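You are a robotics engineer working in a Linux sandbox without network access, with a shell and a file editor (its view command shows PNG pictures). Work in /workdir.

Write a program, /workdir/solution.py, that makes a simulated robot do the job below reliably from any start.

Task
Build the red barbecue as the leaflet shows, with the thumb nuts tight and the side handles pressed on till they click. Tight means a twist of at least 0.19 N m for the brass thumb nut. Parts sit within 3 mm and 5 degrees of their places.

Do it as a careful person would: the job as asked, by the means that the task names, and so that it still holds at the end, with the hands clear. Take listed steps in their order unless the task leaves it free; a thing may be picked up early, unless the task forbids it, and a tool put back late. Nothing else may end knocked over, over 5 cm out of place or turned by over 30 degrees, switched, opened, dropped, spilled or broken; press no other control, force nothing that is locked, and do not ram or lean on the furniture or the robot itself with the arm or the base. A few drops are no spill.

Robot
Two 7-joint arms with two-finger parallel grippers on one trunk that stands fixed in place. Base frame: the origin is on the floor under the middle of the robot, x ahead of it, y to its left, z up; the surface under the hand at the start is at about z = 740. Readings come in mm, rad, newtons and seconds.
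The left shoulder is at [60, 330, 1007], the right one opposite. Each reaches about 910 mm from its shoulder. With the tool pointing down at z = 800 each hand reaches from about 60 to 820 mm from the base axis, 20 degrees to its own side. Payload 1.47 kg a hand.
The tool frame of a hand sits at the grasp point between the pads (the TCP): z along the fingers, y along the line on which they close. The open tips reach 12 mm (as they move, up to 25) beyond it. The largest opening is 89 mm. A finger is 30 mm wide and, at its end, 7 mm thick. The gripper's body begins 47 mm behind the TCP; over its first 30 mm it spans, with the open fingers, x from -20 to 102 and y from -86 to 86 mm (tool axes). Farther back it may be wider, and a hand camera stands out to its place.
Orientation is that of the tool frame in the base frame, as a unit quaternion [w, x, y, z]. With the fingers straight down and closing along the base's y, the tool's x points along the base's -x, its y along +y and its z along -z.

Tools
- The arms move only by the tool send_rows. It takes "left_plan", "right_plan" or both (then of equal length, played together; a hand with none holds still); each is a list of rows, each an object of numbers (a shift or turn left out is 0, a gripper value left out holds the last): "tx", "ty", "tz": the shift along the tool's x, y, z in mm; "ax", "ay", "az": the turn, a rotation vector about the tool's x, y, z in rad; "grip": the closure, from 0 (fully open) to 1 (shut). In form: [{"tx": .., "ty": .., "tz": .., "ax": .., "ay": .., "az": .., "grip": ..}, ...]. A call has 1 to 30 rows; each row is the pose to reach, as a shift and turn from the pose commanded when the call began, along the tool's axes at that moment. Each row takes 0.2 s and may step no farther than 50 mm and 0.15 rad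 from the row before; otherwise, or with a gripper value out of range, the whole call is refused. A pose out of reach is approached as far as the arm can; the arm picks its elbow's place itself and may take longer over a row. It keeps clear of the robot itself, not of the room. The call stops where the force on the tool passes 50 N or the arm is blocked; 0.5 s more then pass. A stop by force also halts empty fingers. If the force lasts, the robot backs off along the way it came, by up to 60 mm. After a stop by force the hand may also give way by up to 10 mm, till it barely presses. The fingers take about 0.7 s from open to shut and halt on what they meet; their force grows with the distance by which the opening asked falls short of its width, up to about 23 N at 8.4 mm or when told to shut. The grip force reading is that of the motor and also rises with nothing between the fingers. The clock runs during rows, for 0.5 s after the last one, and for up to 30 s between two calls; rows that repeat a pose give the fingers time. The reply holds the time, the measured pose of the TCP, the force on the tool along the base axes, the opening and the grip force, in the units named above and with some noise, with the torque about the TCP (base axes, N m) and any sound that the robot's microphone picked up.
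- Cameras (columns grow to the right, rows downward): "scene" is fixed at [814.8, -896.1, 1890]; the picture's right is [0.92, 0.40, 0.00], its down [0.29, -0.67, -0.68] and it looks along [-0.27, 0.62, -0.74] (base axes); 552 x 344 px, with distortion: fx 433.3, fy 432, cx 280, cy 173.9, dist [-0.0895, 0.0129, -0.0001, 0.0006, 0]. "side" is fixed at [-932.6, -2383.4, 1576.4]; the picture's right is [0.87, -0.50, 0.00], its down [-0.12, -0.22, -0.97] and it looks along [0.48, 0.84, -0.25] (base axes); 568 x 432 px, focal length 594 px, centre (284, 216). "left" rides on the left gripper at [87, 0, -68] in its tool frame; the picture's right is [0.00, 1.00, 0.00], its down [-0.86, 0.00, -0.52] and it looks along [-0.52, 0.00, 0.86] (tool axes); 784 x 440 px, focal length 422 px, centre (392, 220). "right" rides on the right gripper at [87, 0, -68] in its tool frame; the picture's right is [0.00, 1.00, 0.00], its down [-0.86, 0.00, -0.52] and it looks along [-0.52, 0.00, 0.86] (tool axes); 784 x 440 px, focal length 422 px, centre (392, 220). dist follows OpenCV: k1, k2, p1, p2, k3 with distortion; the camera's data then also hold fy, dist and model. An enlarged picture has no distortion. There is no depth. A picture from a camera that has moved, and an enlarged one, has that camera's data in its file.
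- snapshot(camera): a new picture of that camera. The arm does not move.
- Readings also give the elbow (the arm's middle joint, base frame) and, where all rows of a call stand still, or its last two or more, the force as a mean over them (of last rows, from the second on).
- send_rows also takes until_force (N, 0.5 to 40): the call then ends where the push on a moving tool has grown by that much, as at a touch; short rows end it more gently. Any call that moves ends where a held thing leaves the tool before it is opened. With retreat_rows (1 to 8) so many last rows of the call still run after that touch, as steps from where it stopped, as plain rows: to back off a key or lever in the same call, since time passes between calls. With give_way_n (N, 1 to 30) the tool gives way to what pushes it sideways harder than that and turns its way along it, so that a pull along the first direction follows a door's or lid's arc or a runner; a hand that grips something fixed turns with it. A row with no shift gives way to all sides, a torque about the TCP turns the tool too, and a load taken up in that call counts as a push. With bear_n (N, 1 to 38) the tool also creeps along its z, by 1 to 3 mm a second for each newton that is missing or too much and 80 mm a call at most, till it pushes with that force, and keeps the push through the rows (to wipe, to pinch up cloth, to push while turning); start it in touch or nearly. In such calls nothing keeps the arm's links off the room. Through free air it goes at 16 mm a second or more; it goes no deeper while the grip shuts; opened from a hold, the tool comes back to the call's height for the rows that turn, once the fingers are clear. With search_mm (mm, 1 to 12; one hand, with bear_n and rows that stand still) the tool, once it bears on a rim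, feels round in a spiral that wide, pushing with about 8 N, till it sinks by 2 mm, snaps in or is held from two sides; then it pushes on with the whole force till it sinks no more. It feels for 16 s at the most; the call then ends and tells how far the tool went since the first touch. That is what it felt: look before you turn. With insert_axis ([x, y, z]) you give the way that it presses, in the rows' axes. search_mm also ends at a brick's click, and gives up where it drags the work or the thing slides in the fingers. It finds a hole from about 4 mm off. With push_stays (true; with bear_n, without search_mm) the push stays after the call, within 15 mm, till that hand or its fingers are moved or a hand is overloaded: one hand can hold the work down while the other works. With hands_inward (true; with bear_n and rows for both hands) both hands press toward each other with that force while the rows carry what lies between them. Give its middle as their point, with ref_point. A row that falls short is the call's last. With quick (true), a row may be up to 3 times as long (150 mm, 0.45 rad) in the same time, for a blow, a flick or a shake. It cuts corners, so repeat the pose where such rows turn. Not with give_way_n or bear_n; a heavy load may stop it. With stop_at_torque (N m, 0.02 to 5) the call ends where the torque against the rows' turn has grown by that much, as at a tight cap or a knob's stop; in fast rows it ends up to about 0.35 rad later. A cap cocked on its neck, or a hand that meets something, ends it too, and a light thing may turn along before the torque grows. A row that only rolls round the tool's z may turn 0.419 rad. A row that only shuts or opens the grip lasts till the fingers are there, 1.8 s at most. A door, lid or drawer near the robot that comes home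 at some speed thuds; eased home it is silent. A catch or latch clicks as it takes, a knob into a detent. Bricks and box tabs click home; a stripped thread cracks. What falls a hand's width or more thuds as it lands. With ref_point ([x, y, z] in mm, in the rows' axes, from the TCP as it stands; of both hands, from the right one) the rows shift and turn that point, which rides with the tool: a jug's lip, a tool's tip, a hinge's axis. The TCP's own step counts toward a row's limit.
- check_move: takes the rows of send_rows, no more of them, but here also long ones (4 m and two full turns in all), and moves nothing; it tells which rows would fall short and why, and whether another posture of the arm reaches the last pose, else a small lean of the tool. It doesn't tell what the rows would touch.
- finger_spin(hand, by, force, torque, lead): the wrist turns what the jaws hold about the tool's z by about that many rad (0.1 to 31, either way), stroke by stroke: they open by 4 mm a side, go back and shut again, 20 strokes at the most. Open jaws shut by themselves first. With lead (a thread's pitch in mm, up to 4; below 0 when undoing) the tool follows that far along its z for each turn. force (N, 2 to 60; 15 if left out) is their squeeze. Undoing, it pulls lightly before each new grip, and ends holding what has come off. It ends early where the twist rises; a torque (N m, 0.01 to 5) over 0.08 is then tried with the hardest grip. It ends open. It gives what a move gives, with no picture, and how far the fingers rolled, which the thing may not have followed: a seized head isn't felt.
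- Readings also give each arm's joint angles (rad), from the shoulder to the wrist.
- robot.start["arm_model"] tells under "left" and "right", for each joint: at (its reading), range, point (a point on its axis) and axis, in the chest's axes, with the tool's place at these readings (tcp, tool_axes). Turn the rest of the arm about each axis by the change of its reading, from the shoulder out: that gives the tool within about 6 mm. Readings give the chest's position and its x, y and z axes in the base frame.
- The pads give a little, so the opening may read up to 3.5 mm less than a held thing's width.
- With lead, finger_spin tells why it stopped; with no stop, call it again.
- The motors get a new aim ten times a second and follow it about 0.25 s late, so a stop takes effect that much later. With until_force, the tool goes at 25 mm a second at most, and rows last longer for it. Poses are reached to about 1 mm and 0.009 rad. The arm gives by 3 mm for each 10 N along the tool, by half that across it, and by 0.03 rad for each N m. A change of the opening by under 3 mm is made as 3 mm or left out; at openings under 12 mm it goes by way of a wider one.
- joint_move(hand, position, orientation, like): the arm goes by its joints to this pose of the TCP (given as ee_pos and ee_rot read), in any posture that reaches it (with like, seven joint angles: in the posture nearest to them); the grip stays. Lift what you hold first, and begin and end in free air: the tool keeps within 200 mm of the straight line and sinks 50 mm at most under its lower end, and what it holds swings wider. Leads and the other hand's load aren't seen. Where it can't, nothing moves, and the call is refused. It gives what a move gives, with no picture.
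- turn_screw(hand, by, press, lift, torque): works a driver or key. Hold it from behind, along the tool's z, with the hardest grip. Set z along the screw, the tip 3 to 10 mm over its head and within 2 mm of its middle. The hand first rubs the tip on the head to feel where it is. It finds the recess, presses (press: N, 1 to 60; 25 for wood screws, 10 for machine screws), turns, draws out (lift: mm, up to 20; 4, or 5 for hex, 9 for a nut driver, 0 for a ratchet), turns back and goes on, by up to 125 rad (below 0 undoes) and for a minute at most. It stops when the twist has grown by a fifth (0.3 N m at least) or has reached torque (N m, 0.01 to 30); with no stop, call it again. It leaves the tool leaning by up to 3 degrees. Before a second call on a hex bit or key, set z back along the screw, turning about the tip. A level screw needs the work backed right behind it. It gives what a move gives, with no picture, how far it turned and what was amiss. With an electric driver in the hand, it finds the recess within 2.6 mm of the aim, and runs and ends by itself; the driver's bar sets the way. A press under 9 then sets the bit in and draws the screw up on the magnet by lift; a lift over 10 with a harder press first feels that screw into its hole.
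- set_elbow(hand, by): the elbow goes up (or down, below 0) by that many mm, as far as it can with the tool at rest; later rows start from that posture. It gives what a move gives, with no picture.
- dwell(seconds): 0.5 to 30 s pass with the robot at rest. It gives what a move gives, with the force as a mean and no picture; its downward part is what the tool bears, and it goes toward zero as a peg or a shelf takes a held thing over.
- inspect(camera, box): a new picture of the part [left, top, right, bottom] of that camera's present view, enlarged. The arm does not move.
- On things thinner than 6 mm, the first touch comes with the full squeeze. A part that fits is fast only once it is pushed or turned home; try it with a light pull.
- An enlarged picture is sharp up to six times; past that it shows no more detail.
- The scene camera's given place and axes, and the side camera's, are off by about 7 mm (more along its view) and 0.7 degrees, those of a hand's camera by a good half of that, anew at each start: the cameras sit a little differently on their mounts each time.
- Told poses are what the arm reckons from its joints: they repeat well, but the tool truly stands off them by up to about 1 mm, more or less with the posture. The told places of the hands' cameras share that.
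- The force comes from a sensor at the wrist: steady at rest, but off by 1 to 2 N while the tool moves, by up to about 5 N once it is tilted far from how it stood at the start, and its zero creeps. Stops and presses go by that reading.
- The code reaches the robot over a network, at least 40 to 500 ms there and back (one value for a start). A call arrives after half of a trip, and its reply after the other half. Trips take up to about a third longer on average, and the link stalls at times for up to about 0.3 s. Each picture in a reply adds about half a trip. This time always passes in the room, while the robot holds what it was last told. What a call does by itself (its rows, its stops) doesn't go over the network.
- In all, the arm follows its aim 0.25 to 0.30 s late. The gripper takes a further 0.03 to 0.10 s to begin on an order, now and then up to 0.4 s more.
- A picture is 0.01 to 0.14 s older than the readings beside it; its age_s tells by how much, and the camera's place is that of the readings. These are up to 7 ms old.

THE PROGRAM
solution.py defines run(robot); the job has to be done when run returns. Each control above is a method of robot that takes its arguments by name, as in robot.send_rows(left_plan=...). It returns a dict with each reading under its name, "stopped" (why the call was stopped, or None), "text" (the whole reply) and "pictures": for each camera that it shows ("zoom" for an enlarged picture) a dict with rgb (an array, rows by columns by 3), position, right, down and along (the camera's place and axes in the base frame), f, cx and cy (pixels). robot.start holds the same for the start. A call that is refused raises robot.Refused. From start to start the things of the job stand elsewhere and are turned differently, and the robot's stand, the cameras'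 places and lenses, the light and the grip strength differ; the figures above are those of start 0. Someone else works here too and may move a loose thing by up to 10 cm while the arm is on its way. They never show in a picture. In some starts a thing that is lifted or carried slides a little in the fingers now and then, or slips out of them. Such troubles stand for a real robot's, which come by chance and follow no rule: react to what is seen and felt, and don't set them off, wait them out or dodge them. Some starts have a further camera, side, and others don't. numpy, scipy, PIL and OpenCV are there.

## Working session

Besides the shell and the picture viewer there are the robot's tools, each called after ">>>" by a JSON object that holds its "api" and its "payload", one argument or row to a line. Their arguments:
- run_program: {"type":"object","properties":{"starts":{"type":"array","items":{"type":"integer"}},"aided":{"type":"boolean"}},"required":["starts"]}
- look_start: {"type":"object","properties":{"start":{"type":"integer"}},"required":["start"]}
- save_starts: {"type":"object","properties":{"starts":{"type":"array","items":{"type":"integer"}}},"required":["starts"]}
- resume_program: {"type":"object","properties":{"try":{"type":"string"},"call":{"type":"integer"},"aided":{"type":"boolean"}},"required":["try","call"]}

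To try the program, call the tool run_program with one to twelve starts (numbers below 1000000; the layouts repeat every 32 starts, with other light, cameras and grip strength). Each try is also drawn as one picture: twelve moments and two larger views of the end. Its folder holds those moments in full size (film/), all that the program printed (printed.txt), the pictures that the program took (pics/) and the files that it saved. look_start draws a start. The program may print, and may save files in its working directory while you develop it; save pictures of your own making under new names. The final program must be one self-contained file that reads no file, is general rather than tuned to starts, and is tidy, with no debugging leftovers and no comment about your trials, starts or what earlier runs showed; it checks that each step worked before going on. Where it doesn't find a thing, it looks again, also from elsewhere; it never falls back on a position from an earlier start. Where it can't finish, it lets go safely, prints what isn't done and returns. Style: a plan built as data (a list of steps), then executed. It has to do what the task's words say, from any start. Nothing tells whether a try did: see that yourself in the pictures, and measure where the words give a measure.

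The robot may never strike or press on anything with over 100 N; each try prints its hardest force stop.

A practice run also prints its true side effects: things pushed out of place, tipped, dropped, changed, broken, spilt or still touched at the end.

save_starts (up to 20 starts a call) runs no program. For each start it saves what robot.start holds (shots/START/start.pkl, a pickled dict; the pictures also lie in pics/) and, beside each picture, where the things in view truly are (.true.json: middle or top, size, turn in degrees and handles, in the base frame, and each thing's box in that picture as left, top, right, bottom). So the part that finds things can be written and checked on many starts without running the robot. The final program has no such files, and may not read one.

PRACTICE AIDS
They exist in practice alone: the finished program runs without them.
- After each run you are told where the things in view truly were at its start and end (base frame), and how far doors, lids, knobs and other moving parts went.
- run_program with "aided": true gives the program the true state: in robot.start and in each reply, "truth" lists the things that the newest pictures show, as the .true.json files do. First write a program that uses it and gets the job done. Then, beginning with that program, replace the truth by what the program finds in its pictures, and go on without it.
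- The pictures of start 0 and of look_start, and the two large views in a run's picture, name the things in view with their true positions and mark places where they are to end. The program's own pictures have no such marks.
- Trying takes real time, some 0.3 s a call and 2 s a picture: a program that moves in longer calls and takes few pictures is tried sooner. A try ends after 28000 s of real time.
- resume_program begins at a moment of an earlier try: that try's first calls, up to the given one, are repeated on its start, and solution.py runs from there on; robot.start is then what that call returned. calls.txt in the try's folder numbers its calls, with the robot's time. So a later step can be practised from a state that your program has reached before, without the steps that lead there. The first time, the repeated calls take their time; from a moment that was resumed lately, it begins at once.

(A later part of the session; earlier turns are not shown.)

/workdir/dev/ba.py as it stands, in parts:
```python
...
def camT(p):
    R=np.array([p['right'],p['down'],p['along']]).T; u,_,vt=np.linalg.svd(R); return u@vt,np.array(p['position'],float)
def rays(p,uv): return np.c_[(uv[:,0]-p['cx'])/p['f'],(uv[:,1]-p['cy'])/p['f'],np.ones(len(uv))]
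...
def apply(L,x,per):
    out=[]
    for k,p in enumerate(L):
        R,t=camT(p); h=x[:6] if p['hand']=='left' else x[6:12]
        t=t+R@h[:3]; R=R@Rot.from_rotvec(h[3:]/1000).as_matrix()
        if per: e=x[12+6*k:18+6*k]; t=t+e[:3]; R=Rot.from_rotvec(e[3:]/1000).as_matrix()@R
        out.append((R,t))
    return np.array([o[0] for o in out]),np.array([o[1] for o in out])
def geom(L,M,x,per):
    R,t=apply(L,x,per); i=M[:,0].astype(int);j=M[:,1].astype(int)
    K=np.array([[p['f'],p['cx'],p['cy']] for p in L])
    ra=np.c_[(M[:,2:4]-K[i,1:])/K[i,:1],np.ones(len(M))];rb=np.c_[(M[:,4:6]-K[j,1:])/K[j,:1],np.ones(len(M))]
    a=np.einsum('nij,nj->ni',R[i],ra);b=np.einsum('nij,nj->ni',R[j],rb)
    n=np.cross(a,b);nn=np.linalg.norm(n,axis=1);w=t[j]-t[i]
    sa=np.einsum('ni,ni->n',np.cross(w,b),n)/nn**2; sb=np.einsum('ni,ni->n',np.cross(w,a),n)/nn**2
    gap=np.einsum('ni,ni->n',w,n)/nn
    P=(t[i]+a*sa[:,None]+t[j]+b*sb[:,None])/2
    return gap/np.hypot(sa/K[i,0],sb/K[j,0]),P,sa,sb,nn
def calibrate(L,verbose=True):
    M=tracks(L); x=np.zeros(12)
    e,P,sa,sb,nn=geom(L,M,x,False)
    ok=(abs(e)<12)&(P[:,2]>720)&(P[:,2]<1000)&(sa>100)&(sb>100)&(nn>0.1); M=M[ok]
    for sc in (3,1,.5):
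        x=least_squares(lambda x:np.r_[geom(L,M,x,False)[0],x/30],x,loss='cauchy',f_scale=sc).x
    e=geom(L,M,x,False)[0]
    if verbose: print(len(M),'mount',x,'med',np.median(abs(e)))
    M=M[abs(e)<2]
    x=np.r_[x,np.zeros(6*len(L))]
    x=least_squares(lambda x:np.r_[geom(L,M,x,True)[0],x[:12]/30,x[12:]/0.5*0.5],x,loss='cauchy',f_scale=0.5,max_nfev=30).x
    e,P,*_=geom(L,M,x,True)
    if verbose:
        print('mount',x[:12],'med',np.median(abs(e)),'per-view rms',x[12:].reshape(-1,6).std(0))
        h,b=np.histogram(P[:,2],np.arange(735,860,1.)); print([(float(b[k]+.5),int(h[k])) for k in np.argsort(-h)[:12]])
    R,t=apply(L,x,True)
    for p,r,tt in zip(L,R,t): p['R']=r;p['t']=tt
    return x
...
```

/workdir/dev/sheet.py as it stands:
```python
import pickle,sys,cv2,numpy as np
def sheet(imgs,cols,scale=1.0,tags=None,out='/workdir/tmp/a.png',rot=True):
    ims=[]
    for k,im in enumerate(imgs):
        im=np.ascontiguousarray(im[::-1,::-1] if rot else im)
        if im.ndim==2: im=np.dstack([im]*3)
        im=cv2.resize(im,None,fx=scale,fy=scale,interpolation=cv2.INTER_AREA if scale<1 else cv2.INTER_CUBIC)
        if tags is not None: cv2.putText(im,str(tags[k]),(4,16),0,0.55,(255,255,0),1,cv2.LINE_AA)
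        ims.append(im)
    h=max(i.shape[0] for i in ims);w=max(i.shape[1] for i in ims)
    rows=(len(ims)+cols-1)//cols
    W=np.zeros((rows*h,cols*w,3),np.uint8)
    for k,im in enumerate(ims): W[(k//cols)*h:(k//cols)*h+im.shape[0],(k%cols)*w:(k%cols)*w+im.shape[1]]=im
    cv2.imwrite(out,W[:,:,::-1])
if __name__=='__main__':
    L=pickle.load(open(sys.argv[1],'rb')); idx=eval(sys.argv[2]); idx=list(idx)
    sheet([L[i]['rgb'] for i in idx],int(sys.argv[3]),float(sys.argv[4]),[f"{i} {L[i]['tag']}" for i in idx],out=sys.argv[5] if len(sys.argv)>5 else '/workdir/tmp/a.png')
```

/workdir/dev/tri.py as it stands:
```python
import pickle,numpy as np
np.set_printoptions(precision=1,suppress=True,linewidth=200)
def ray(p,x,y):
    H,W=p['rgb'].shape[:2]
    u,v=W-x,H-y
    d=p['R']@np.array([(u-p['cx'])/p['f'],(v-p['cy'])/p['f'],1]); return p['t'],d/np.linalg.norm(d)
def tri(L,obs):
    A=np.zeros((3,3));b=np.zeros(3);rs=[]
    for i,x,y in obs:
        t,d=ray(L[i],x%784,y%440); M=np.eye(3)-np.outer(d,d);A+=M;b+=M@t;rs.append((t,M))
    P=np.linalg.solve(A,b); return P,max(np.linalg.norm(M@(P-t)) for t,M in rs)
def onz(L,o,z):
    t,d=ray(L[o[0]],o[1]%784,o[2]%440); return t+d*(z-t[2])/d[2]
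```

View /workdir/tmp/a.png

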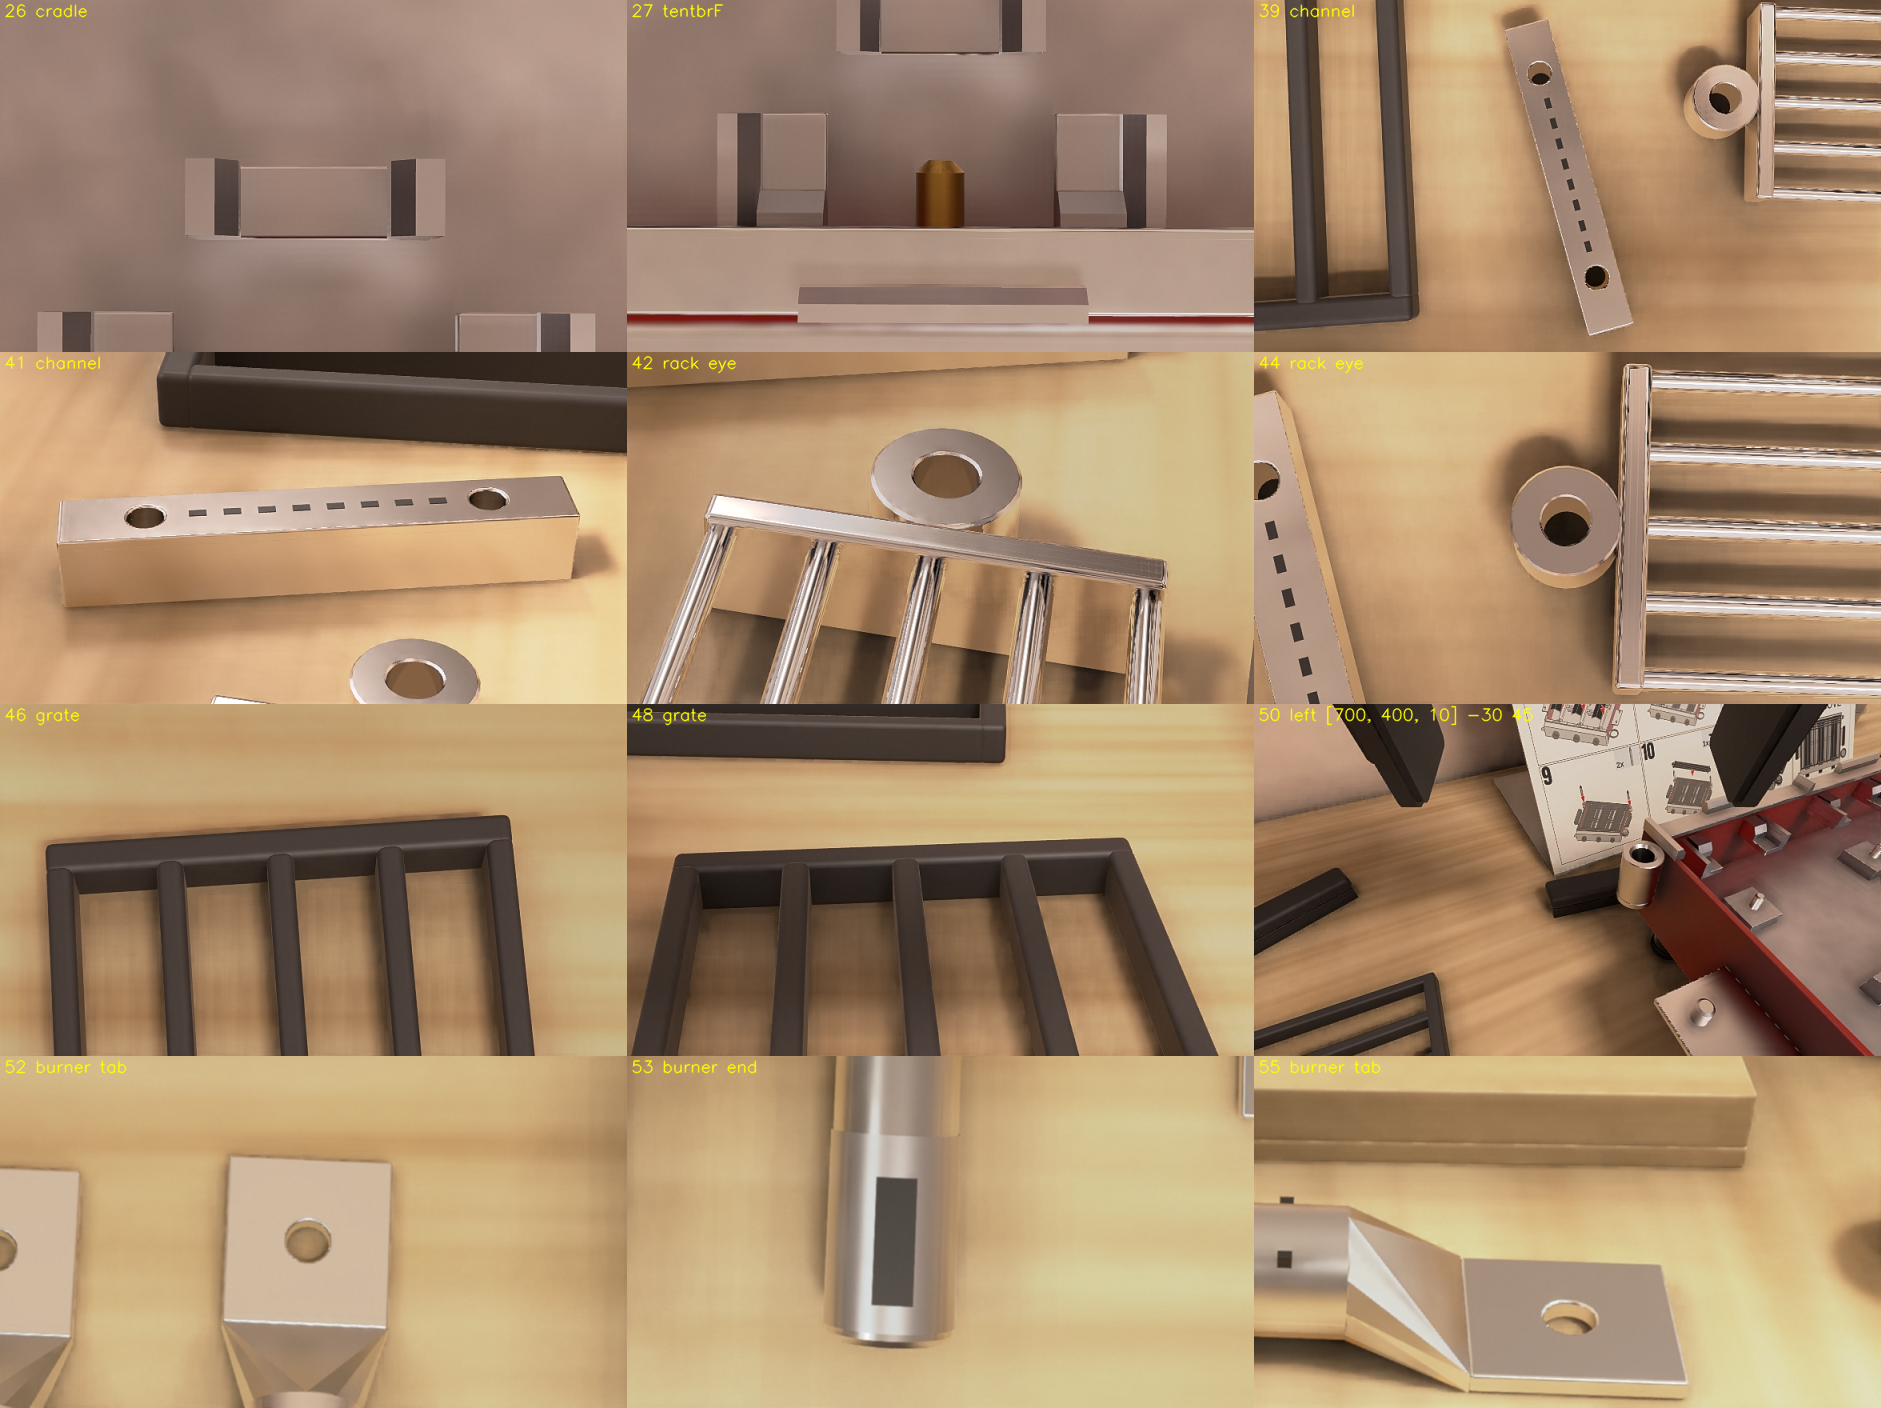

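View /workdir/tmp/b.png

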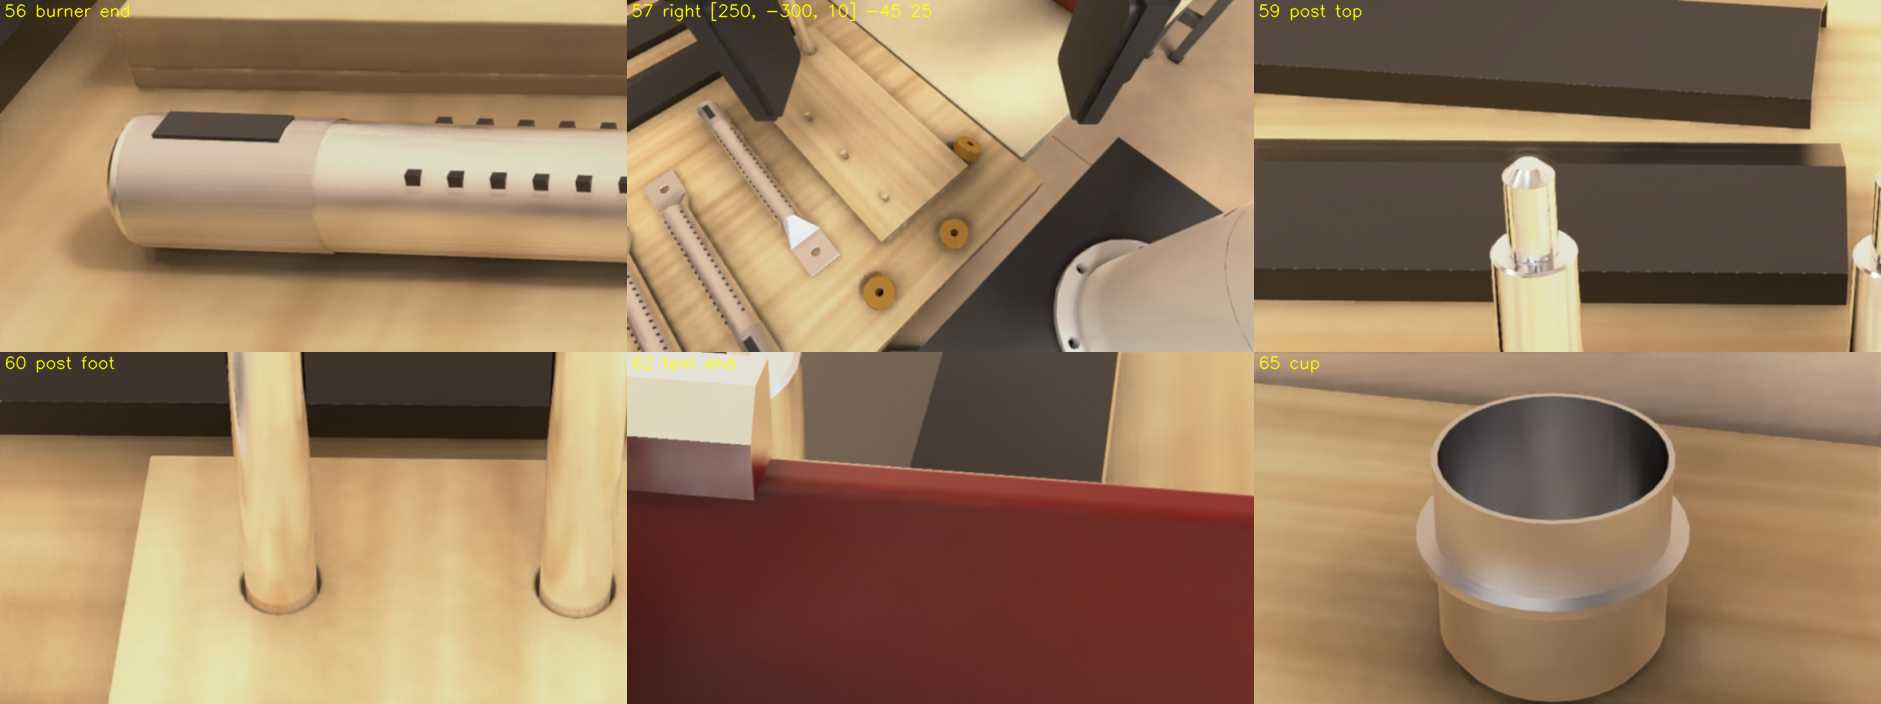

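```bash
cd /workdir
python3 - <<'E'
import pickle,numpy as np
from scipy.spatial.transform import Rotation as Rot
np.set_printoptions(precision=3,suppress=True,linewidth=200)
for s in (0,5):
  d=pickle.load(open(f'shots/{s}/start.pkl','rb'))
  for h in ('left','right'):
    m=d['arm_model'][h]; P=np.array(m['point']+[m['tcp']]);A=np.array(m['axis']+m['tool_axes'])
    for j in range(7):
        R=Rot.from_rotvec(-m['at'][j]*A[j]/np.linalg.norm(A[j])).as_matrix()
        P[j+1:]=(P[j+1:]-P[j])@R.T+P[j]; A[j+1:]=A[j+1:]@R.T
    print(h); print(np.c_[P.round(1),A[:8]]); print(A[8:])
E
```

```text
left
[[ 60.  330.    0.    0.    0.   -1. ]
 [ 60.  330.    0.    0.    1.    0. ]
 [ 60.  330.  293.   -0.    0.   -1. ]
 [112.5 330.  293.   -0.    1.   -0. ]
 [ 35.  330.  635.5  -0.   -0.   -1. ]
 [ 35.  330.  635.5  -0.    1.    0. ]
 [-41.  330.1 732.5   0.    0.   -1. ]
 [-41.  330.  882.3  -1.    0.   -0. ]]
[[-0. -1. -0.]
 [-0. -0.  1.]]
right
[[  60.  -330.     0.     0.     0.     1. ]
 [  60.  -330.     0.     0.     1.     0. ]
 [  60.  -330.   293.     0.    -0.     1. ]
 [ 112.4 -330.   293.     0.     1.     0. ]
 [  34.9 -330.   635.6   -0.    -0.     1. ]
 [  34.9 -330.   635.6    0.     1.     0. ]
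 [ -41.  -330.   732.6   -0.    -0.     1. ]
 [ -41.  -330.   882.3   -1.     0.    -0. ]]
[[-0. -1. -0.]
 [-0. -0.  1.]]
left
[[ 60.  330.    0.    0.    0.   -1. ]
 [ 60.  330.    0.    0.    1.    0. ]
 [ 60.  330.  293.   -0.    0.   -1. ]
 [112.5 330.  293.    0.    1.    0. ]
 [ 35.  330.  635.5  -0.    0.   -1. ]
 [ 35.  330.  635.5   0.    1.   -0. ]
 [-41.  330.  732.5   0.   -0.   -1. ]
 [-41.1 330.  882.3  -1.    0.   -0. ]]
[[-0. -1.  0.]
 [-0.  0.  1.]]
right
[[  60.  -330.     0.     0.     0.     1. ]
 [  60.  -330.     0.     0.     1.     0. ]
 [  60.  -330.   293.     0.    -0.     1. ]
 [ 112.5 -330.   293.     0.     1.     0. ]
 [  35.1 -330.   635.5    0.    -0.     1. ]
 [  35.1 -330.   635.5   -0.     1.     0. ]
 [ -40.9 -330.   732.6    0.    -0.     1. ]
 [ -40.8 -330.   882.4   -1.    -0.     0. ]]
[[ 0. -1. -0.]
 [ 0. -0.  1.]]
```

```bash
cd /workdir; python3 - <<'E'
import sys;sys.path.insert(0,'dev')
from tri import *
import ba
L=pickle.load(open('runs/005_start0/log.pkl','rb'))
x=np.r_[2.75,-0.68,5.57,-2.29,2.25,1.18,np.zeros(6)]
R,t=ba.apply(L,x,False)
for p,r,tt in zip(L,R,t): p['R']=r;p['t']=tt
pickle.dump(L,open('tmp/fb1.pkl','wb'))
np.set_printoptions(precision=1)
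def S(i,x,y): return (i,(x%627)/.8,(y%352)/.8)
O=np.array([510,212,740])
for n,o in dict(
 blk=[S(1,219,254),S(6,854,613)],blk2=[S(1,402,131),S(6,1042,429)],stud=[S(1,313,133),S(6,948,520)],
 plate=[S(2,828,192),S(7,1461,587)],plateR=[S(2,1064,193),S(7,1692,588)],gout=[S(2,720,143),S(7,1351,577)],gin=[S(2,740,143),S(7,1372,578)],gch=[S(2,763,167),S(7,1393,583)],
 stoptop=[S(2,831,89),S(7,1460,479)],stopch=[S(2,830,124),S(7,1461,511)],
 lg1=[S(3,1618,143),S(7,1435,352+20)],
 ).items():
    P,e=tri(L,o); print(n,P-O,round(e,1))
def onz_(i,x,y,z): return onz(L,S(i,x,y),740+z)-O
def onx(i,x,y,X):
    o=S(i,x,y);t,d=ray(L[i],o[1],o[2]); return t+d*(X+510-t[0])/d[0]-O
print('blkfoot',onx(1,220,304,68.7),'platebot',onx(2,827,211,103),'floor-wall',onz_(2,900,272,48))
print('ring',[onz_(15,*a,70) for a in((1393,945),(1416,945),(1621,945),(1643,945),(1518,821),(1518,845))])
print('tab',[onz_(15,*a,2.5) for a in((1706,846),(1809,850),(1707,956),(1808,957),(1744,901),(1773,901),(1725,1027),(1798,1027))])
print('hplate',[onz_(16,*a,76) for a in((238,1068),(383,1070),(339,1120))],[onz_(16,*a,88) for a in((339,1102),(338,1365),(324,1102),(354,1102))],[onz_(16,*a,100) for a in((216,1200),(230,1200))])
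print('cradle',[onz_(26,*a,76) for a in((185,158),(214,158),(417,159),(445,236))],[onz_(26,*a,56) for a in((240,167),(388,237))])
print('front',[onz_(27,*a,83) for a in((717,113),(738,113),(1167,114))],[onz_(27,*a,68) for a in((762,114),(827,114),(1057,114))],[onz_(27,*a,64) for a in((940,160),(916,173),(964,173))],[onz_(27,*a,103) for a in((700,228),(700,315))],[onz_(27,*a,111) for a in((797,305),(1088,323))])
print('channel',[onz_(39,*a,14) for a in((1505,29),(1548,20),(1589,335),(1632,324),(1539,73),(1597,276),(1527,73),(1551,73))])
print('eye',[onz_(44,*a,16) for a in((1511,520),(1620,520),(1541,520),(1592,520),(1623,365),(1652,365),(1619,689),(1647,689))],[onz_(44,*a,14) for a in((1750,375),(1750,393),(1750,458),(1750,532),(1750,606),(1750,682))])
print('grate',[onz_(46,*a,13) for a in((46,845),(510,815),(48,868),(74,868),(158,865),(183,865),(268,858),(294,858))])
print('burner',[onz_(52,*a,2.5) for a in((230,1157),(391,1163),(223,1321),(386,1328),(285,1240),(331,1240))],[onz_(52,*a,18) for a in((305,1392),)],[onz_(53,*a,19) for a in((877,1178),(917,1178),(872,1305),(890,1335),(890,1135))],[onz_(53,*a,9.5) for a in((832,1130),(959,1130),(836,1100),(957,1100))])
print('nuts',[onz_(57,*a,10) for a in((864,291),(895,291),(879,291),(954,233),(967,146))], 'pins',[onz_(57,*a,22) for a in((807,116),(844,154),(884,196))],'board',[onz_(57,*a,14) for a in((882,240),(968,168))])
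E
```

```text
blk [69.4 12.7 55.8] 0.1
blk2 [ 94.5 -13.   56.2] 0.2
stud [81.  -0.  67.2] 0.2
plate [101.2  17.6  81.2] 0.2
plateR [100.8 -18.3  81.3] 0.1
gout [101.1  33.5  90.2] 0.1
gin [101.   30.4  90.3] 0.2
gch [101.   27.5  86. ] 0.1
stoptop [116.   17.3  90.3] 0.3
stopch [112.   17.4  86.5] 0.3
lg1 [124.8  19.  114.4] 0.0
blkfoot [68.7 12.8 47.1] platebot [103.   18.2  76.3] floor-wall [124.1   7.3  48. ]
ring [array([-104. , -183.1,   70. ]), array([-104. , -188.3,   70. ]), array([-103.9, -233.7,   70. ]), array([-103.9, -238.6,   70. ]), array([ -76.4, -211. ,   70. ]), array([ -81.8, -211. ,   70. ])]
tab [array([ -81.5, -267.4,    2.5]), array([ -82.6, -295.7,    2.5]), array([-111.4, -267.2,    2.5]), array([-111.7, -294.7,    2.5]), array([ -96.5, -277.6,    2.5]), array([ -96.5, -285.5,    2.5]), array([-130.5, -271.8,    2.5]), array([-130.5, -291.6,    2.5])]
hplate [array([  48.5, -181.7,   76. ]), array([  47.9, -222. ,   76. ]), array([  33.6, -209.7,   76. ])] [array([  33.6, -208.9,   88. ]), array([ -37.1, -208.3,   88. ]), array([  33.6, -204.9,   88. ]), array([  33.6, -212.9,   88. ])] [array([   3. , -176.9,  100. ]), array([   3. , -180.4,  100. ])]
cradle [array([-83.2,  17.7,  76. ]), array([-83.2,  14. ,  76. ]), array([-83.5, -12.1,  76. ]), array([-93.4, -15.7,  76. ])] [array([-83.2,  11.2,  56. ]), array([-93. ,  -9.3,  56. ])]
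front [array([-102.6,   36. ,   83. ]), array([-102.6,   32.8,   83. ]), array([-103.1,  -33.9,   83. ])] [array([-103. ,   30.6,   68. ]), array([-103. ,   19.8,   68. ]), array([-103.2,  -18. ,   68. ])] [array([-110.8,    1.2,   64. ]), array([-113. ,    5.3,   64. ]), array([-113. ,   -2.8,   64. ])] [array([-118.8,   36. ,  103. ]), array([-131.2,   36.1,  103. ])] [array([-128.8,   21.6,  111. ]), array([-131.5,  -18.6,  111. ])]
channel [array([-189.5,  256.2,   14. ]), array([-186.8,  243.9,   14. ]), array([-276.1,  232.2,   14. ]), array([-273. ,  220.3,   14. ]), array([-202.3,  246.4,   14. ]), array([-259.8,  229.9,   14. ]), array([-202.3,  249.8,   14. ]), array([-202.3,  243. ,   14. ])]
eye [array([-209.6,  203.2,   16. ]), array([-209.6,  184.8,   16. ]), array([-209.6,  198.2,   16. ]), array([-209.6,  189.5,   16. ]), array([-182.5,  184.1,   16. ]), array([-182.5,  179.1,   16. ]), array([-238.1,  185.2,   16. ]), array([-238.1,  180.5,   16. ])] [array([-183.7,  162. ,   14. ]), array([-186.9,  162.1,   14. ]), array([-198.5,  162.3,   14. ]), array([-211.4,  162.6,   14. ]), array([-224. ,  162.9,   14. ]), array([-236.8,  163.2,   14. ])]
grate [array([-31.4, 410.5,  13. ]), array([-23.6, 299.3,  13. ]), array([-37.4, 409.9,  13. ]), array([-37.4, 403.7,  13. ]), array([-36.6, 383.6,  13. ]), array([-36.6, 377.7,  13. ]), array([-34.8, 357.4,  13. ]), array([-34.8, 351.2,  13. ])]
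burner [array([ -84. , -318.2,    2.5]), array([ -85. , -345.8,    2.5]), array([-113.6, -317. ,    2.5]), array([-114.7, -344.5,    2.5]), array([ -99. , -327.6,    2.5]), array([ -99. , -335.4,    2.5])] [array([-131.4, -330. ,   18. ])] [array([-262.9, -321.8,   19. ]), array([-262.9, -327.7,   19. ]), array([-280.9, -321. ,   19. ]), array([-285. , -323.7,   19. ]), array([-256.8, -323.7,   19. ])] [array([-256.7, -315.2,    9.5]), array([-256.6, -334.6,    9.5]), array([-252.2, -315.8,    9.5]), array([-252.1, -334.3,    9.5])]
nuts [array([-288.3, -400.7,   10. ]), array([-305.1, -417.6,   10. ]), array([-296.4, -408.9,   10. ]), array([-305.3, -482.6,   10. ]), array([-256.2, -550.6,   10. ])] pins [array([-133.7, -462.9,   22. ]), array([-189.7, -462.3,   22. ]), array([-244.5, -461.3,   22. ])] board [array([-269. , -436.3,   14. ]), array([-273.6, -533. ,   14. ])]
```

```bash
cd /workdir; mkdir -p src; cat > src/10_geometry.py <<'E'
"""Builds the red table barbecue in the order of its leaflet.

Units are mm, rad and N.  A pose is a 4 x 4 matrix.  The hand cameras are calibrated on the
firebox, parts are found by fitting solid models to the edges in the pictures, and each part is
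measured in the hand over its place, set down by feel and measured again.
"""
import itertools
from dataclasses import dataclass, field

import cv2
import numpy as np
from scipy import ndimage
from scipy.spatial.transform import Rotation

TABLE_Z = 740.0
HANDS = ("left", "right")
OTHER = {"left": "right", "right": "left"}
SIDE = {"left": 1.0, "right": -1.0}
UP = np.array([0.0, 0.0, 1.0])


# ---------------------------------------------------------------------------------------------
# Poses
# ---------------------------------------------------------------------------------------------

def pose(position=(0, 0, 0), turn=(0, 0, 0)):
    """The pose with this position and rotation vector."""
    matrix = np.eye(4)
    matrix[:3, :3] = cv2.Rodrigues(np.array(turn, float))[0]
    matrix[:3, 3] = position
    return matrix


def flat(x, y, z=0.0, yaw=0.0):
    """An upright pose."""
    return pose((x, y, z), (0, 0, yaw))


def inverse(matrix):
    result = np.eye(4)
    result[:3, :3] = matrix[:3, :3].T
    result[:3, 3] = -matrix[:3, :3].T @ matrix[:3, 3]
    return result


def carry(matrix, points):
    """Points of a frame, expressed in the frame that its pose is given in."""
    return np.asarray(points, float) @ matrix[:3, :3].T + matrix[:3, 3]


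def raised(matrix, height):
    return pose((0, 0, height)) @ matrix


def turn_of(matrix):
    return Rotation.from_matrix(matrix[:3, :3]).as_rotvec()


def yaw_of(matrix):
    return np.arctan2(matrix[1, 0], matrix[0, 0])


def tilt_of(matrix):
    return np.arccos(np.clip(matrix[2, 2], -1, 1))


def apart(a, b):
    """Distance and angle between two poses."""
    step = inverse(a) @ b
    return np.linalg.norm(step[:3, 3]), np.linalg.norm(turn_of(step))


def wrap(angle, period=2 * np.pi):
    return (angle + period / 2) % period - period / 2


def unit(vectors):
    return vectors / np.maximum(np.linalg.norm(vectors, axis=-1, keepdims=True), 1e-9)


# ---------------------------------------------------------------------------------------------
# Solid models
# ---------------------------------------------------------------------------------------------

def ring(radius, z, x=0.0, y=0.0, corners=24):
    angles = (np.arange(corners) + 0.5) * 2 * np.pi / corners
    radius /= np.cos(np.pi / corners / 1.4)
    return np.c_[x + radius * np.cos(angles), y + radius * np.sin(angles), np.full(corners, z)]


def rod(radius, low, high, x=0.0, y=0.0, top_radius=None):
    """An upright cylinder or cone.  Every solid is convex and given by its two end faces."""
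    return np.array([ring(radius, low, x, y), ring(top_radius or radius, high, x, y)])


def prism(axis, outline, low, high):
    """A solid along an axis (0, 1, 2), its outline given in the two other coordinates."""
    return np.array([np.insert(np.array(outline, float), axis, end, axis=1) for end in (low, high)])


def block(x0, x1, y0, y1, z0, z1):
    return prism(2, [(x0, y0), (x1, y0), (x1, y1), (x0, y1)], z0, z1)


def lying_rod(axis, radius, low, high, across, z):
    return prism(axis, ring(radius, 0, across, z)[:, :2], low, high)


def guide(axis, low, high, inner, outer, z0, z1, bevel, drop):
    """A wall whose upper edge is bevelled on the inner side."""
    top = inner + np.sign(outer - inner) * bevel
    return prism(axis, [(inner, z0), (outer, z0), (outer, z1), (top, z1), (inner, z1 - drop)], low, high)


def patch(x0, x1, y0, y1, z):
    return block(x0, x1, y0, y1, z, z)[0]


def mirrored(shapes, axis):
    flip = np.ones(3)
    flip[axis] = -1
    return list(shapes) + [shape * flip for shape in shapes]


def repeated(shapes, axis, offsets):
    return [shape + offset * np.eye(3)[axis] for offset in offsets for shape in shapes]


class Model:
    """Convex solids, and outlines drawn on their upper faces, with points along all edges."""

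    def __init__(self, solids, marks=(), spacing=1.5):
        planes, edges, self.first_plane = [], [], []
        for a, b in solids:
            middle = (a.mean(0) + b.mean(0)) / 2
            a_next, b_next = np.roll(a, -1, 0), np.roll(b, -1, 0)
            normals = unit(np.vstack([np.cross(b_next - a, a_next - b), np.cross(a, a_next).sum(0),
                                      np.cross(b, b_next).sum(0)]))
            anchors = np.vstack([(a + a_next + b + b_next) / 4, a[0], b[0]])
            normals *= np.sign(((anchors - middle) * normals).sum(1))[:, None]
            self.first_plane.append(sum(map(len, planes)))
            planes.append(np.c_[normals, (normals * anchors).sum(1)])
            sides = normals[:-2]
            edges += [np.c_[a, b, sides, np.roll(sides, 1, 0)],
                      np.c_[a, a_next, sides, np.tile(normals[-2], (len(a), 1))],
                      np.c_[b, b_next, sides, np.tile(normals[-1], (len(a), 1))]]
        for mark in marks:
            edges.append(np.c_[mark, np.roll(mark, -1, 0), np.tile([0, 0, 1, 0, 0, 0], (len(mark), 1))])
        self.planes = np.vstack(planes)
        self.corners = np.vstack([solid.reshape(-1, 3) for solid in solids])
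        self.bounds = np.array([(s.min((0, 1)), s.max((0, 1))) for s in solids])
        edges = np.vstack(edges)
        counts = (np.linalg.norm(edges[:, 3:6] - edges[:, :3], axis=1) / spacing + 0.937).astype(int)
        share = np.concatenate([(np.arange(n) + 0.5) / max(n, 1) for n in counts])[:, None]
        edges = np.repeat(edges, counts, axis=0)
        self.points = edges[:, :3] * (1 - share) + edges[:, 3:6] * share
        self.tangents = unit(edges[:, 3:6] - edges[:, :3])
        self.normals = edges[:, 6:].reshape(-1, 2, 3)
        self.sharp = (self.normals[:, 0] * self.normals[:, 1]).sum(1) < 0.9

    def outline(self, eye):
        """Which edge points are creases or silhouettes as seen from this point."""
        facing = np.einsum("nij,nj->ni", self.normals, eye - self.points) > 0
        return np.where(self.sharp, facing.any(1), facing[:, 0] != facing[:, 1])

    def hides(self, points, eye, margin=-0.05):
        """Which points lie behind or in a solid, grown by the margin, as seen from this point."""
        hidden = np.zeros(len(points), bool)
        rays = eye - points
        rays[np.abs(rays) < 1e-6] = 1e-6
        ends = self.first_plane[1:] + [len(self.planes)]
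        for (low, high), first, end in zip(self.bounds, self.first_plane, ends):
            a, b = (low - abs(margin) - points) / rays, (high + abs(margin) - points) / rays
            near = np.flatnonzero(np.minimum(a, b).max(1).clip(0) <= np.maximum(a, b).min(1))
            if len(near):
                planes = self.planes[first:end]
                slope = rays[near] @ planes[:, :3].T
                slope[np.abs(slope) < 1e-9] = 1e-9
                reach = (planes[:, 3] + margin - points[near] @ planes[:, :3].T) / slope
                enter = np.where(slope < 0, reach, 0).max(1).clip(0)
                hidden[near] |= enter < np.where(slope > 0, reach, 1).min(1)
        return hidden

    def distance(self, points):
        """About how far each point is from the nearest solid; below 0 inside."""
        depth = points @ self.planes[:, :3].T - self.planes[:, 3]
        return np.maximum.reduceat(depth, self.first_plane, axis=1).min(1)
E
cat > dev/fbmodel.py <<'E'
exec(open('/workdir/src/10_geometry.py').read())
FB=dict(pitch=118,wy=177,wyo=180,wx=121,wxo=124,floor=47,bot=44,wtop=100,lx0=118,lx1=131,lz=103,gx0=125.6,gx1=131.6,gz=111,gy=20,gb=3,gd=4,
 dx0=117,dx1=131,dw=2.4,dz=111,cx0=105,cx1=137,cy0=174.6,cy1=180.6,
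 sx=82,bh=13,bz=56,sr=3,sz=67.2,px=12,bw=6,bl=40,bc=59,barz=59,pg=30,pr=3,pz=68,
 tx0=102,ty0=18,ty1=27.7,ty2=33.7,tz0=78,tz1=81,tz2=90,tsx=113.6,
 crx0=-92,crx1=-82,cri=10.1,cro=16.7,crz0=56,crz1=76,
 hx=50,hy=222,hz=76,hpx=35,hpy=208.5,hpr=4,hpz=88,kx=111,ky=194,kr=11,kri=6.5,kz=104,kz0=68,rx=-103,ry=-211,rr=27.6,rri=22.7,rz=70,
 fx=-152,fy=180,fz=98,fz0=40,nz=64,nx=-110,nr=4)
def firebox(p):
    g=type('P',(),p)
    body=[block(-g.wxo,g.wxo,-g.wyo,g.wyo,g.bot,g.floor)]+mirrored([block(-g.wxo,g.wxo,g.wy,g.wyo,g.floor,g.wtop)],1)
    bays=(-g.pitch,0,g.pitch)
    end=[block(g.wx,g.wxo,-g.wy,g.wy,g.floor,g.wtop),block(g.lx0,g.lx1,-g.cy0,g.cy0,g.wtop,g.lz)]
    end+=repeated([guide(1,-g.gy,g.gy,g.gx0,g.gx1,g.lz,g.gz,g.gb,g.gd)],1,bays)
    end+=repeated([prism(0,[(-g.dw,g.lz),(g.dw,g.lz),(g.dw,g.dz-4),(0.6,g.dz),(-0.6,g.dz),(-g.dw,g.dz-4)],g.dx0,g.dx1)],1,(-g.pitch/2,g.pitch/2))
    end+=mirrored([guide(0,g.cx0,g.cx1,g.cy0,g.cy1,g.wtop,g.gz,g.gb,g.gd)],1)
    end+=repeated(mirrored([block(g.tx0,g.wx,g.ty0,g.ty2,g.tz0,g.tz1),guide(0,g.tx0,g.wx,g.ty1,g.ty2,g.tz1,g.tz2,g.gb,g.gd),guide(1,g.ty0,g.ty1,g.tsx,g.wx,g.tz1,g.tz2,g.gb,g.gd)],1),1,bays)
    bay=[block(g.sx-g.bh,g.sx+g.bh,-g.bh,g.bh,g.floor,g.bz),rod(g.sr,g.bz,g.sz-1,g.sx),rod(g.sr,g.sz-1,g.sz,g.sx,0,g.sr-1),block(g.crx0,g.crx1,-g.cri,g.cri,g.floor,g.crz0),lying_rod(0,g.nr,-g.wx,g.nx-2,0,g.nz)]
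    bay+=mirrored([guide(0,g.crx0,g.crx1,g.cri,g.cro,g.floor,g.crz1,g.gb,g.gd)],1)
    side=[block(g.px-g.bw,g.px+g.bw,g.bc-g.bl,g.bc+g.bl,g.floor,g.barz),block(-g.hx,g.hx,g.wyo,g.hy,g.hz-3,g.hz),rod(g.kr,g.kz0,g.kz,g.kx,g.ky)]
    side+=repeated([rod(g.pr,g.barz,g.pz-1.5,g.px),rod(g.pr,g.pz-1.5,g.pz,g.px,0,g.pr-1.5)],1,(g.bc-g.pg,g.bc+g.pg))
    side+=repeated([rod(g.hpr,g.hz,g.hpz-1.2,0,g.hpy),rod(g.hpr,g.hpz-1.2,g.hpz,0,g.hpy,g.hpr-1.2)],0,(-g.hpx,g.hpx))
    front=[block(g.fx,-g.wxo,-g.fy,g.fy,g.fz0,g.fz)]
    marks=mirrored([ring(g.kri+1.5,g.kz,g.kx,g.ky)],1)+[ring(g.rr,g.rz,g.rx,g.ry),ring(g.rri,g.rz,g.rx,g.ry)]
    return Model(body+mirrored(end,0)+repeated(bay,1,bays)+mirrored(side,1)+front,marks,spacing=2.0)
E
cat > dev/offl.py <<'E'
import pickle,sys,numpy as np,cv2
sys.path.insert(0,'/workdir/dev')
from fbmodel import *
from sheet import sheet
def Tof(p):
    T=np.eye(4);T[:3,:3]=p['R'];T[:3,3]=p['t'];return T
def proj(p,M,P):
    q=carry(M,P); return q[:,:2]/np.maximum(q[:,2:],1)*p['f']+[p['cx'],p['cy']]
def fmask(p,uv,L0=421.9):
    n=(uv-[p['cx'],p['cy']])/p['f']*L0+[392,220]
    a=np.abs(n[:,0]-392)
    return ~((n[:,1]>295)&(a>125)&(a<225+(n[:,1]-295)*0.85))
def visible(p,m,M,minpx=3):
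    eye=inverse(M)[:3,3]; i=np.flatnonzero(m.outline(eye)); uv=proj(p,M,m.points[i]); H,W=p['rgb'].shape[:2]
    ok=(uv[:,0]>3)&(uv[:,0]<W-3)&(uv[:,1]>3)&(uv[:,1]<H-3)&(carry(M,m.points[i])[:,2]>20)&fmask(p,uv); i=i[ok]
    i=i[~m.hides(m.points[i],eye)]
    return i
def overlay(p,m,M,scale=1):
    im=cv2.resize(p['rgb'],None,fx=scale,fy=scale,interpolation=cv2.INTER_CUBIC); i=visible(p,m,M)
    a=proj(p,M,m.points[i]-m.tangents[i]*.35);b=proj(p,M,m.points[i]+m.tangents[i]*.35)
    for u,v in zip(a,b): cv2.line(im,tuple(((u*scale-.5)*16).astype(int)),tuple(((v*scale-.5)*16).astype(int)),(0,255,0),1,cv2.LINE_AA,4)
    return im
def measure(p,m,M,i,reach):
    if 'img' not in p: p['img']=cv2.GaussianBlur(np.log(p['rgb'].astype(np.float32)+25),(0,0),0.6)
    uv=proj(p,M,m.points[i]); t=unit(proj(p,M,m.points[i]+m.tangents[i]*.1)-uv); n=np.c_[-t[:,1],t[:,0]]
    s=np.arange(-reach*2-1,reach*2+1.01,0.5)
    prof=0
    for o in (-1.5,0,1.5):
        q=(uv+t*o)[:,None]+n[:,None]*s[None,:,None]-.5
        prof=prof+cv2.remap(p['img'],q[...,0].astype(np.float32),q[...,1].astype(np.float32),cv2.INTER_LINEAR,borderMode=cv2.BORDER_REPLICATE)/3
    g=np.linalg.norm(prof[:,2:]-prof[:,:-2],axis=2); s=s[1:-1]
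    return uv,n,s,g
def shapefit(L,build,P,free,T,rounds,freecam=True,camsig=(0.7,0.0015),mount=None,freeT=(0,1,5),verbose=True,psig=2.0):
    P=dict(P)
    for reach in rounds:
        m=build(P); D=[(build({**P,k:P[k]+1e-4}).points-m.points)/1e-4 for k in free]
        groups=sorted({p['grp'] for p in L}); hands=sorted({p['mgrp'] for p in L})
        nx=len(free)+6+6*len(hands)+6*len(groups); data=[]
        for p in L:
            C=Tof(p)@pose(mount[p['mgrp']][:3],mount[p['mgrp']][3:]); e=mount.setdefault(p['grp'],np.zeros(6)); C=C@pose(e[:3],e[3:])
            M=inverse(C)@T; i=visible(p,m,M)
            if len(i)<5: continue
            sc=p['f']/np.median(carry(M,m.points[i])[:,2]); r=max(reach*sc,1.0)
            uv,n,s,g=measure(p,m,M,i,r)
            J=np.zeros((len(i),nx))
            for k,d in enumerate(D): J[:,k]=((proj(p,M,m.points[i]+d[i]*1e-3)-uv)*n).sum(1)/1e-3
            for k in range(6):
                d=np.eye(6)[k]*1e-5; dT=pose(d[:3],d[3:])
                if k in freeT: J[:,len(free)+k]=((proj(p,M@dT,m.points[i])-uv)*n).sum(1)/1e-5
                c=((proj(p,inverse(dT)@M,m.points[i])-uv)*n).sum(1)/1e-5
                J[:,len(free)+6+6*hands.index(p['mgrp'])+k]=c; J[:,len(free)+6+6*len(hands)+6*groups.index(p['grp'])+k]=c
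            e=(g/(0.05+g.max(1,keepdims=True)))**3
            data.append((J,s,e,r,max(sc*0.25,0.5)))
        sig=np.r_[np.full(len(free),psig),[20,20,20,.05,.05,.05],np.tile([5,5,5,.01,.01,.01] if freecam else [1e-3]*3+[1e-6]*3,len(hands)),np.tile([camsig[0]]*3+[camsig[1]]*3,len(groups))]
        x0=np.r_[np.zeros(len(free)+6+6*len(hands)),np.concatenate([mount[g] for g in groups])]
        x=np.zeros(nx)
        for it in range(8):
            A=np.diag(1/sig**2);b=-x0/sig**2
            for J,s,e,r,sd in data:
                w=e*np.exp(-.5*((s-(J@x)[:,None])/r)**2); W=w.sum(1); tgt=(w@s)/np.maximum(W,1e-9); c=W/(W+0.5)/sd**2/10
                A+=J.T@(J*c[:,None]); b+=J.T@(c*tgt)
            x=np.linalg.solve(A,b)
        for k,n_ in enumerate(free): P[n_]+=x[k]
        o=len(free); T=T@pose(x[o:o+3],x[o+3:o+6]); o+=6
        for h in hands+groups: mount[h]=mount[h]+x[o:o+6]; o+=6
    if verbose:
        sd=np.sqrt(np.diag(np.linalg.inv(A)))
        print(', '.join(f'{k}={P[k]:.2f}'+(f'(±{sd[j]:.1f})' if sd[j]>.15 else '') for j,k in enumerate(free)))
        print('T',T[:3,3].round(2),np.degrees(turn_of(T)).round(2),{h:(mount[h]*[1,1,1,1e3,1e3,1e3]).round(2) for h in hands},'view rms',(np.array([mount[g] for g in groups]).std(0)*[1,1,1,1e3,1e3,1e3]).round(2))
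    return P,T
def load(run,start):
    L=pickle.load(open(f'/workdir/runs/{run}/log.pkl','rb')); g=-1
    for k,p in enumerate(L):
        R=np.array([p['right'],p['down'],p['along']]).T; u,_,vt=np.linalg.svd(R); p['R']=u@vt;p['t']=np.array(p['position'],float)
        if p['box'] is None: g=k
        p['grp']=(run,g); p['mgrp']=(start,p['hand']); p['k']=k
    return L
def camM(p,T,mount):
    e=mount.get(p['grp'],np.zeros(6)); return inverse(Tof(p)@pose(mount[p['mgrp']][:3],mount[p['mgrp']][3:])@pose(e[:3],e[3:]))@T
E
cat > tmp/f1.py <<'E'
import sys;sys.path.insert(0,'/workdir/dev')
from offl import *
np.set_printoptions(suppress=True,linewidth=200)
A=load('004_start0',0);B=load('005_start0',0)
L=A+[p for p in B[:29]]
mount={(0,'left'):np.array([2.75,-0.68,5.57,-2.29e-3,2.25e-3,1.18e-3])}
T=flat(508.7,212,740,np.radians(-0.4))
P,T=shapefit(L,firebox,FB,[],T,[1.5,1],mount=mount)
P,T=shapefit(L,firebox,P,[k for k in FB if k not in('bot','fz0')],T,[1.5,1.0,0.7,0.5],mount=mount)
pickle.dump((P,T,mount),open('tmp/fit1.pkl','wb'))
m=firebox(P)
sheet([overlay(p,m,camM(p,T,mount)) for p in (A[1],A[18],A[21],B[2],B[3],B[12],B[17],B[27])],2,1)
E
time python3 tmp/f1.py
```

```text
T [508.83 212.54 740.  ] [ 0.    0.   -0.46] {(0, 'left'): array([ 2.85, -0.6 ,  6.15,  0.23,  2.4 ,  1.44])} view rms [0.46 0.98 0.37 4.26 1.76 1.46]
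pitch=118.08, wy=177.22(±0.2), wyo=180.45(±0.2), wx=123.22, wxo=123.25, floor=47.88, wtop=106.68, lx0=118.03, lx1=130.65, lz=106.59, gx0=126.65, gx1=130.42, gz=115.00, gy=20.10, gb=3.23, gd=4.65, dx0=117.98, dx1=130.82, dw=1.78, dz=113.98, cx0=101.14, cx1=135.87(±0.2), cy0=175.76(±0.2), cy1=180.43(±0.2), sx=82.75, bh=12.68, bz=58.05, sr=2.15, sz=69.44, px=12.02, bw=5.72, bl=39.69, bc=59.04, barz=60.90, pg=30.01, pr=1.92, pz=70.65, tx0=102.10, ty0=18.12, ty1=27.97, ty2=34.13, tz0=79.40, tz1=82.96, tz2=92.12, tsx=114.00, crx0=-91.90, crx1=-82.10, cri=10.09, cro=17.02, crz0=58.11, crz1=74.12, hx=49.50, hy=221.77(±0.2), hz=80.90, hpx=35.01, hpy=209.11(±0.2), hpr=3.85, hpz=92.07, kx=110.77, ky=193.69(±0.2), kr=9.15, kri=4.28, kz=106.85, kz0=73.03(±0.2), rx=-101.98, ry=-212.19(±0.2), rr=27.78, rri=23.08, rz=73.15, fx=-157.84, fy=177.21(±0.2), fz=100.90, nz=67.48, nx=-110.20, nr=3.79
T [509.14 212.55 740.  ] [ 0.   0.  -0.4] {(0, 'left'): array([ 2.75,  0.15,  3.23, -3.25,  2.71, -0.27])} view rms [0.34 0.62 0.5  0.77 0.85 0.54]
real	0m33.014s
user	0m41.993s
sys	0m0.911s
```

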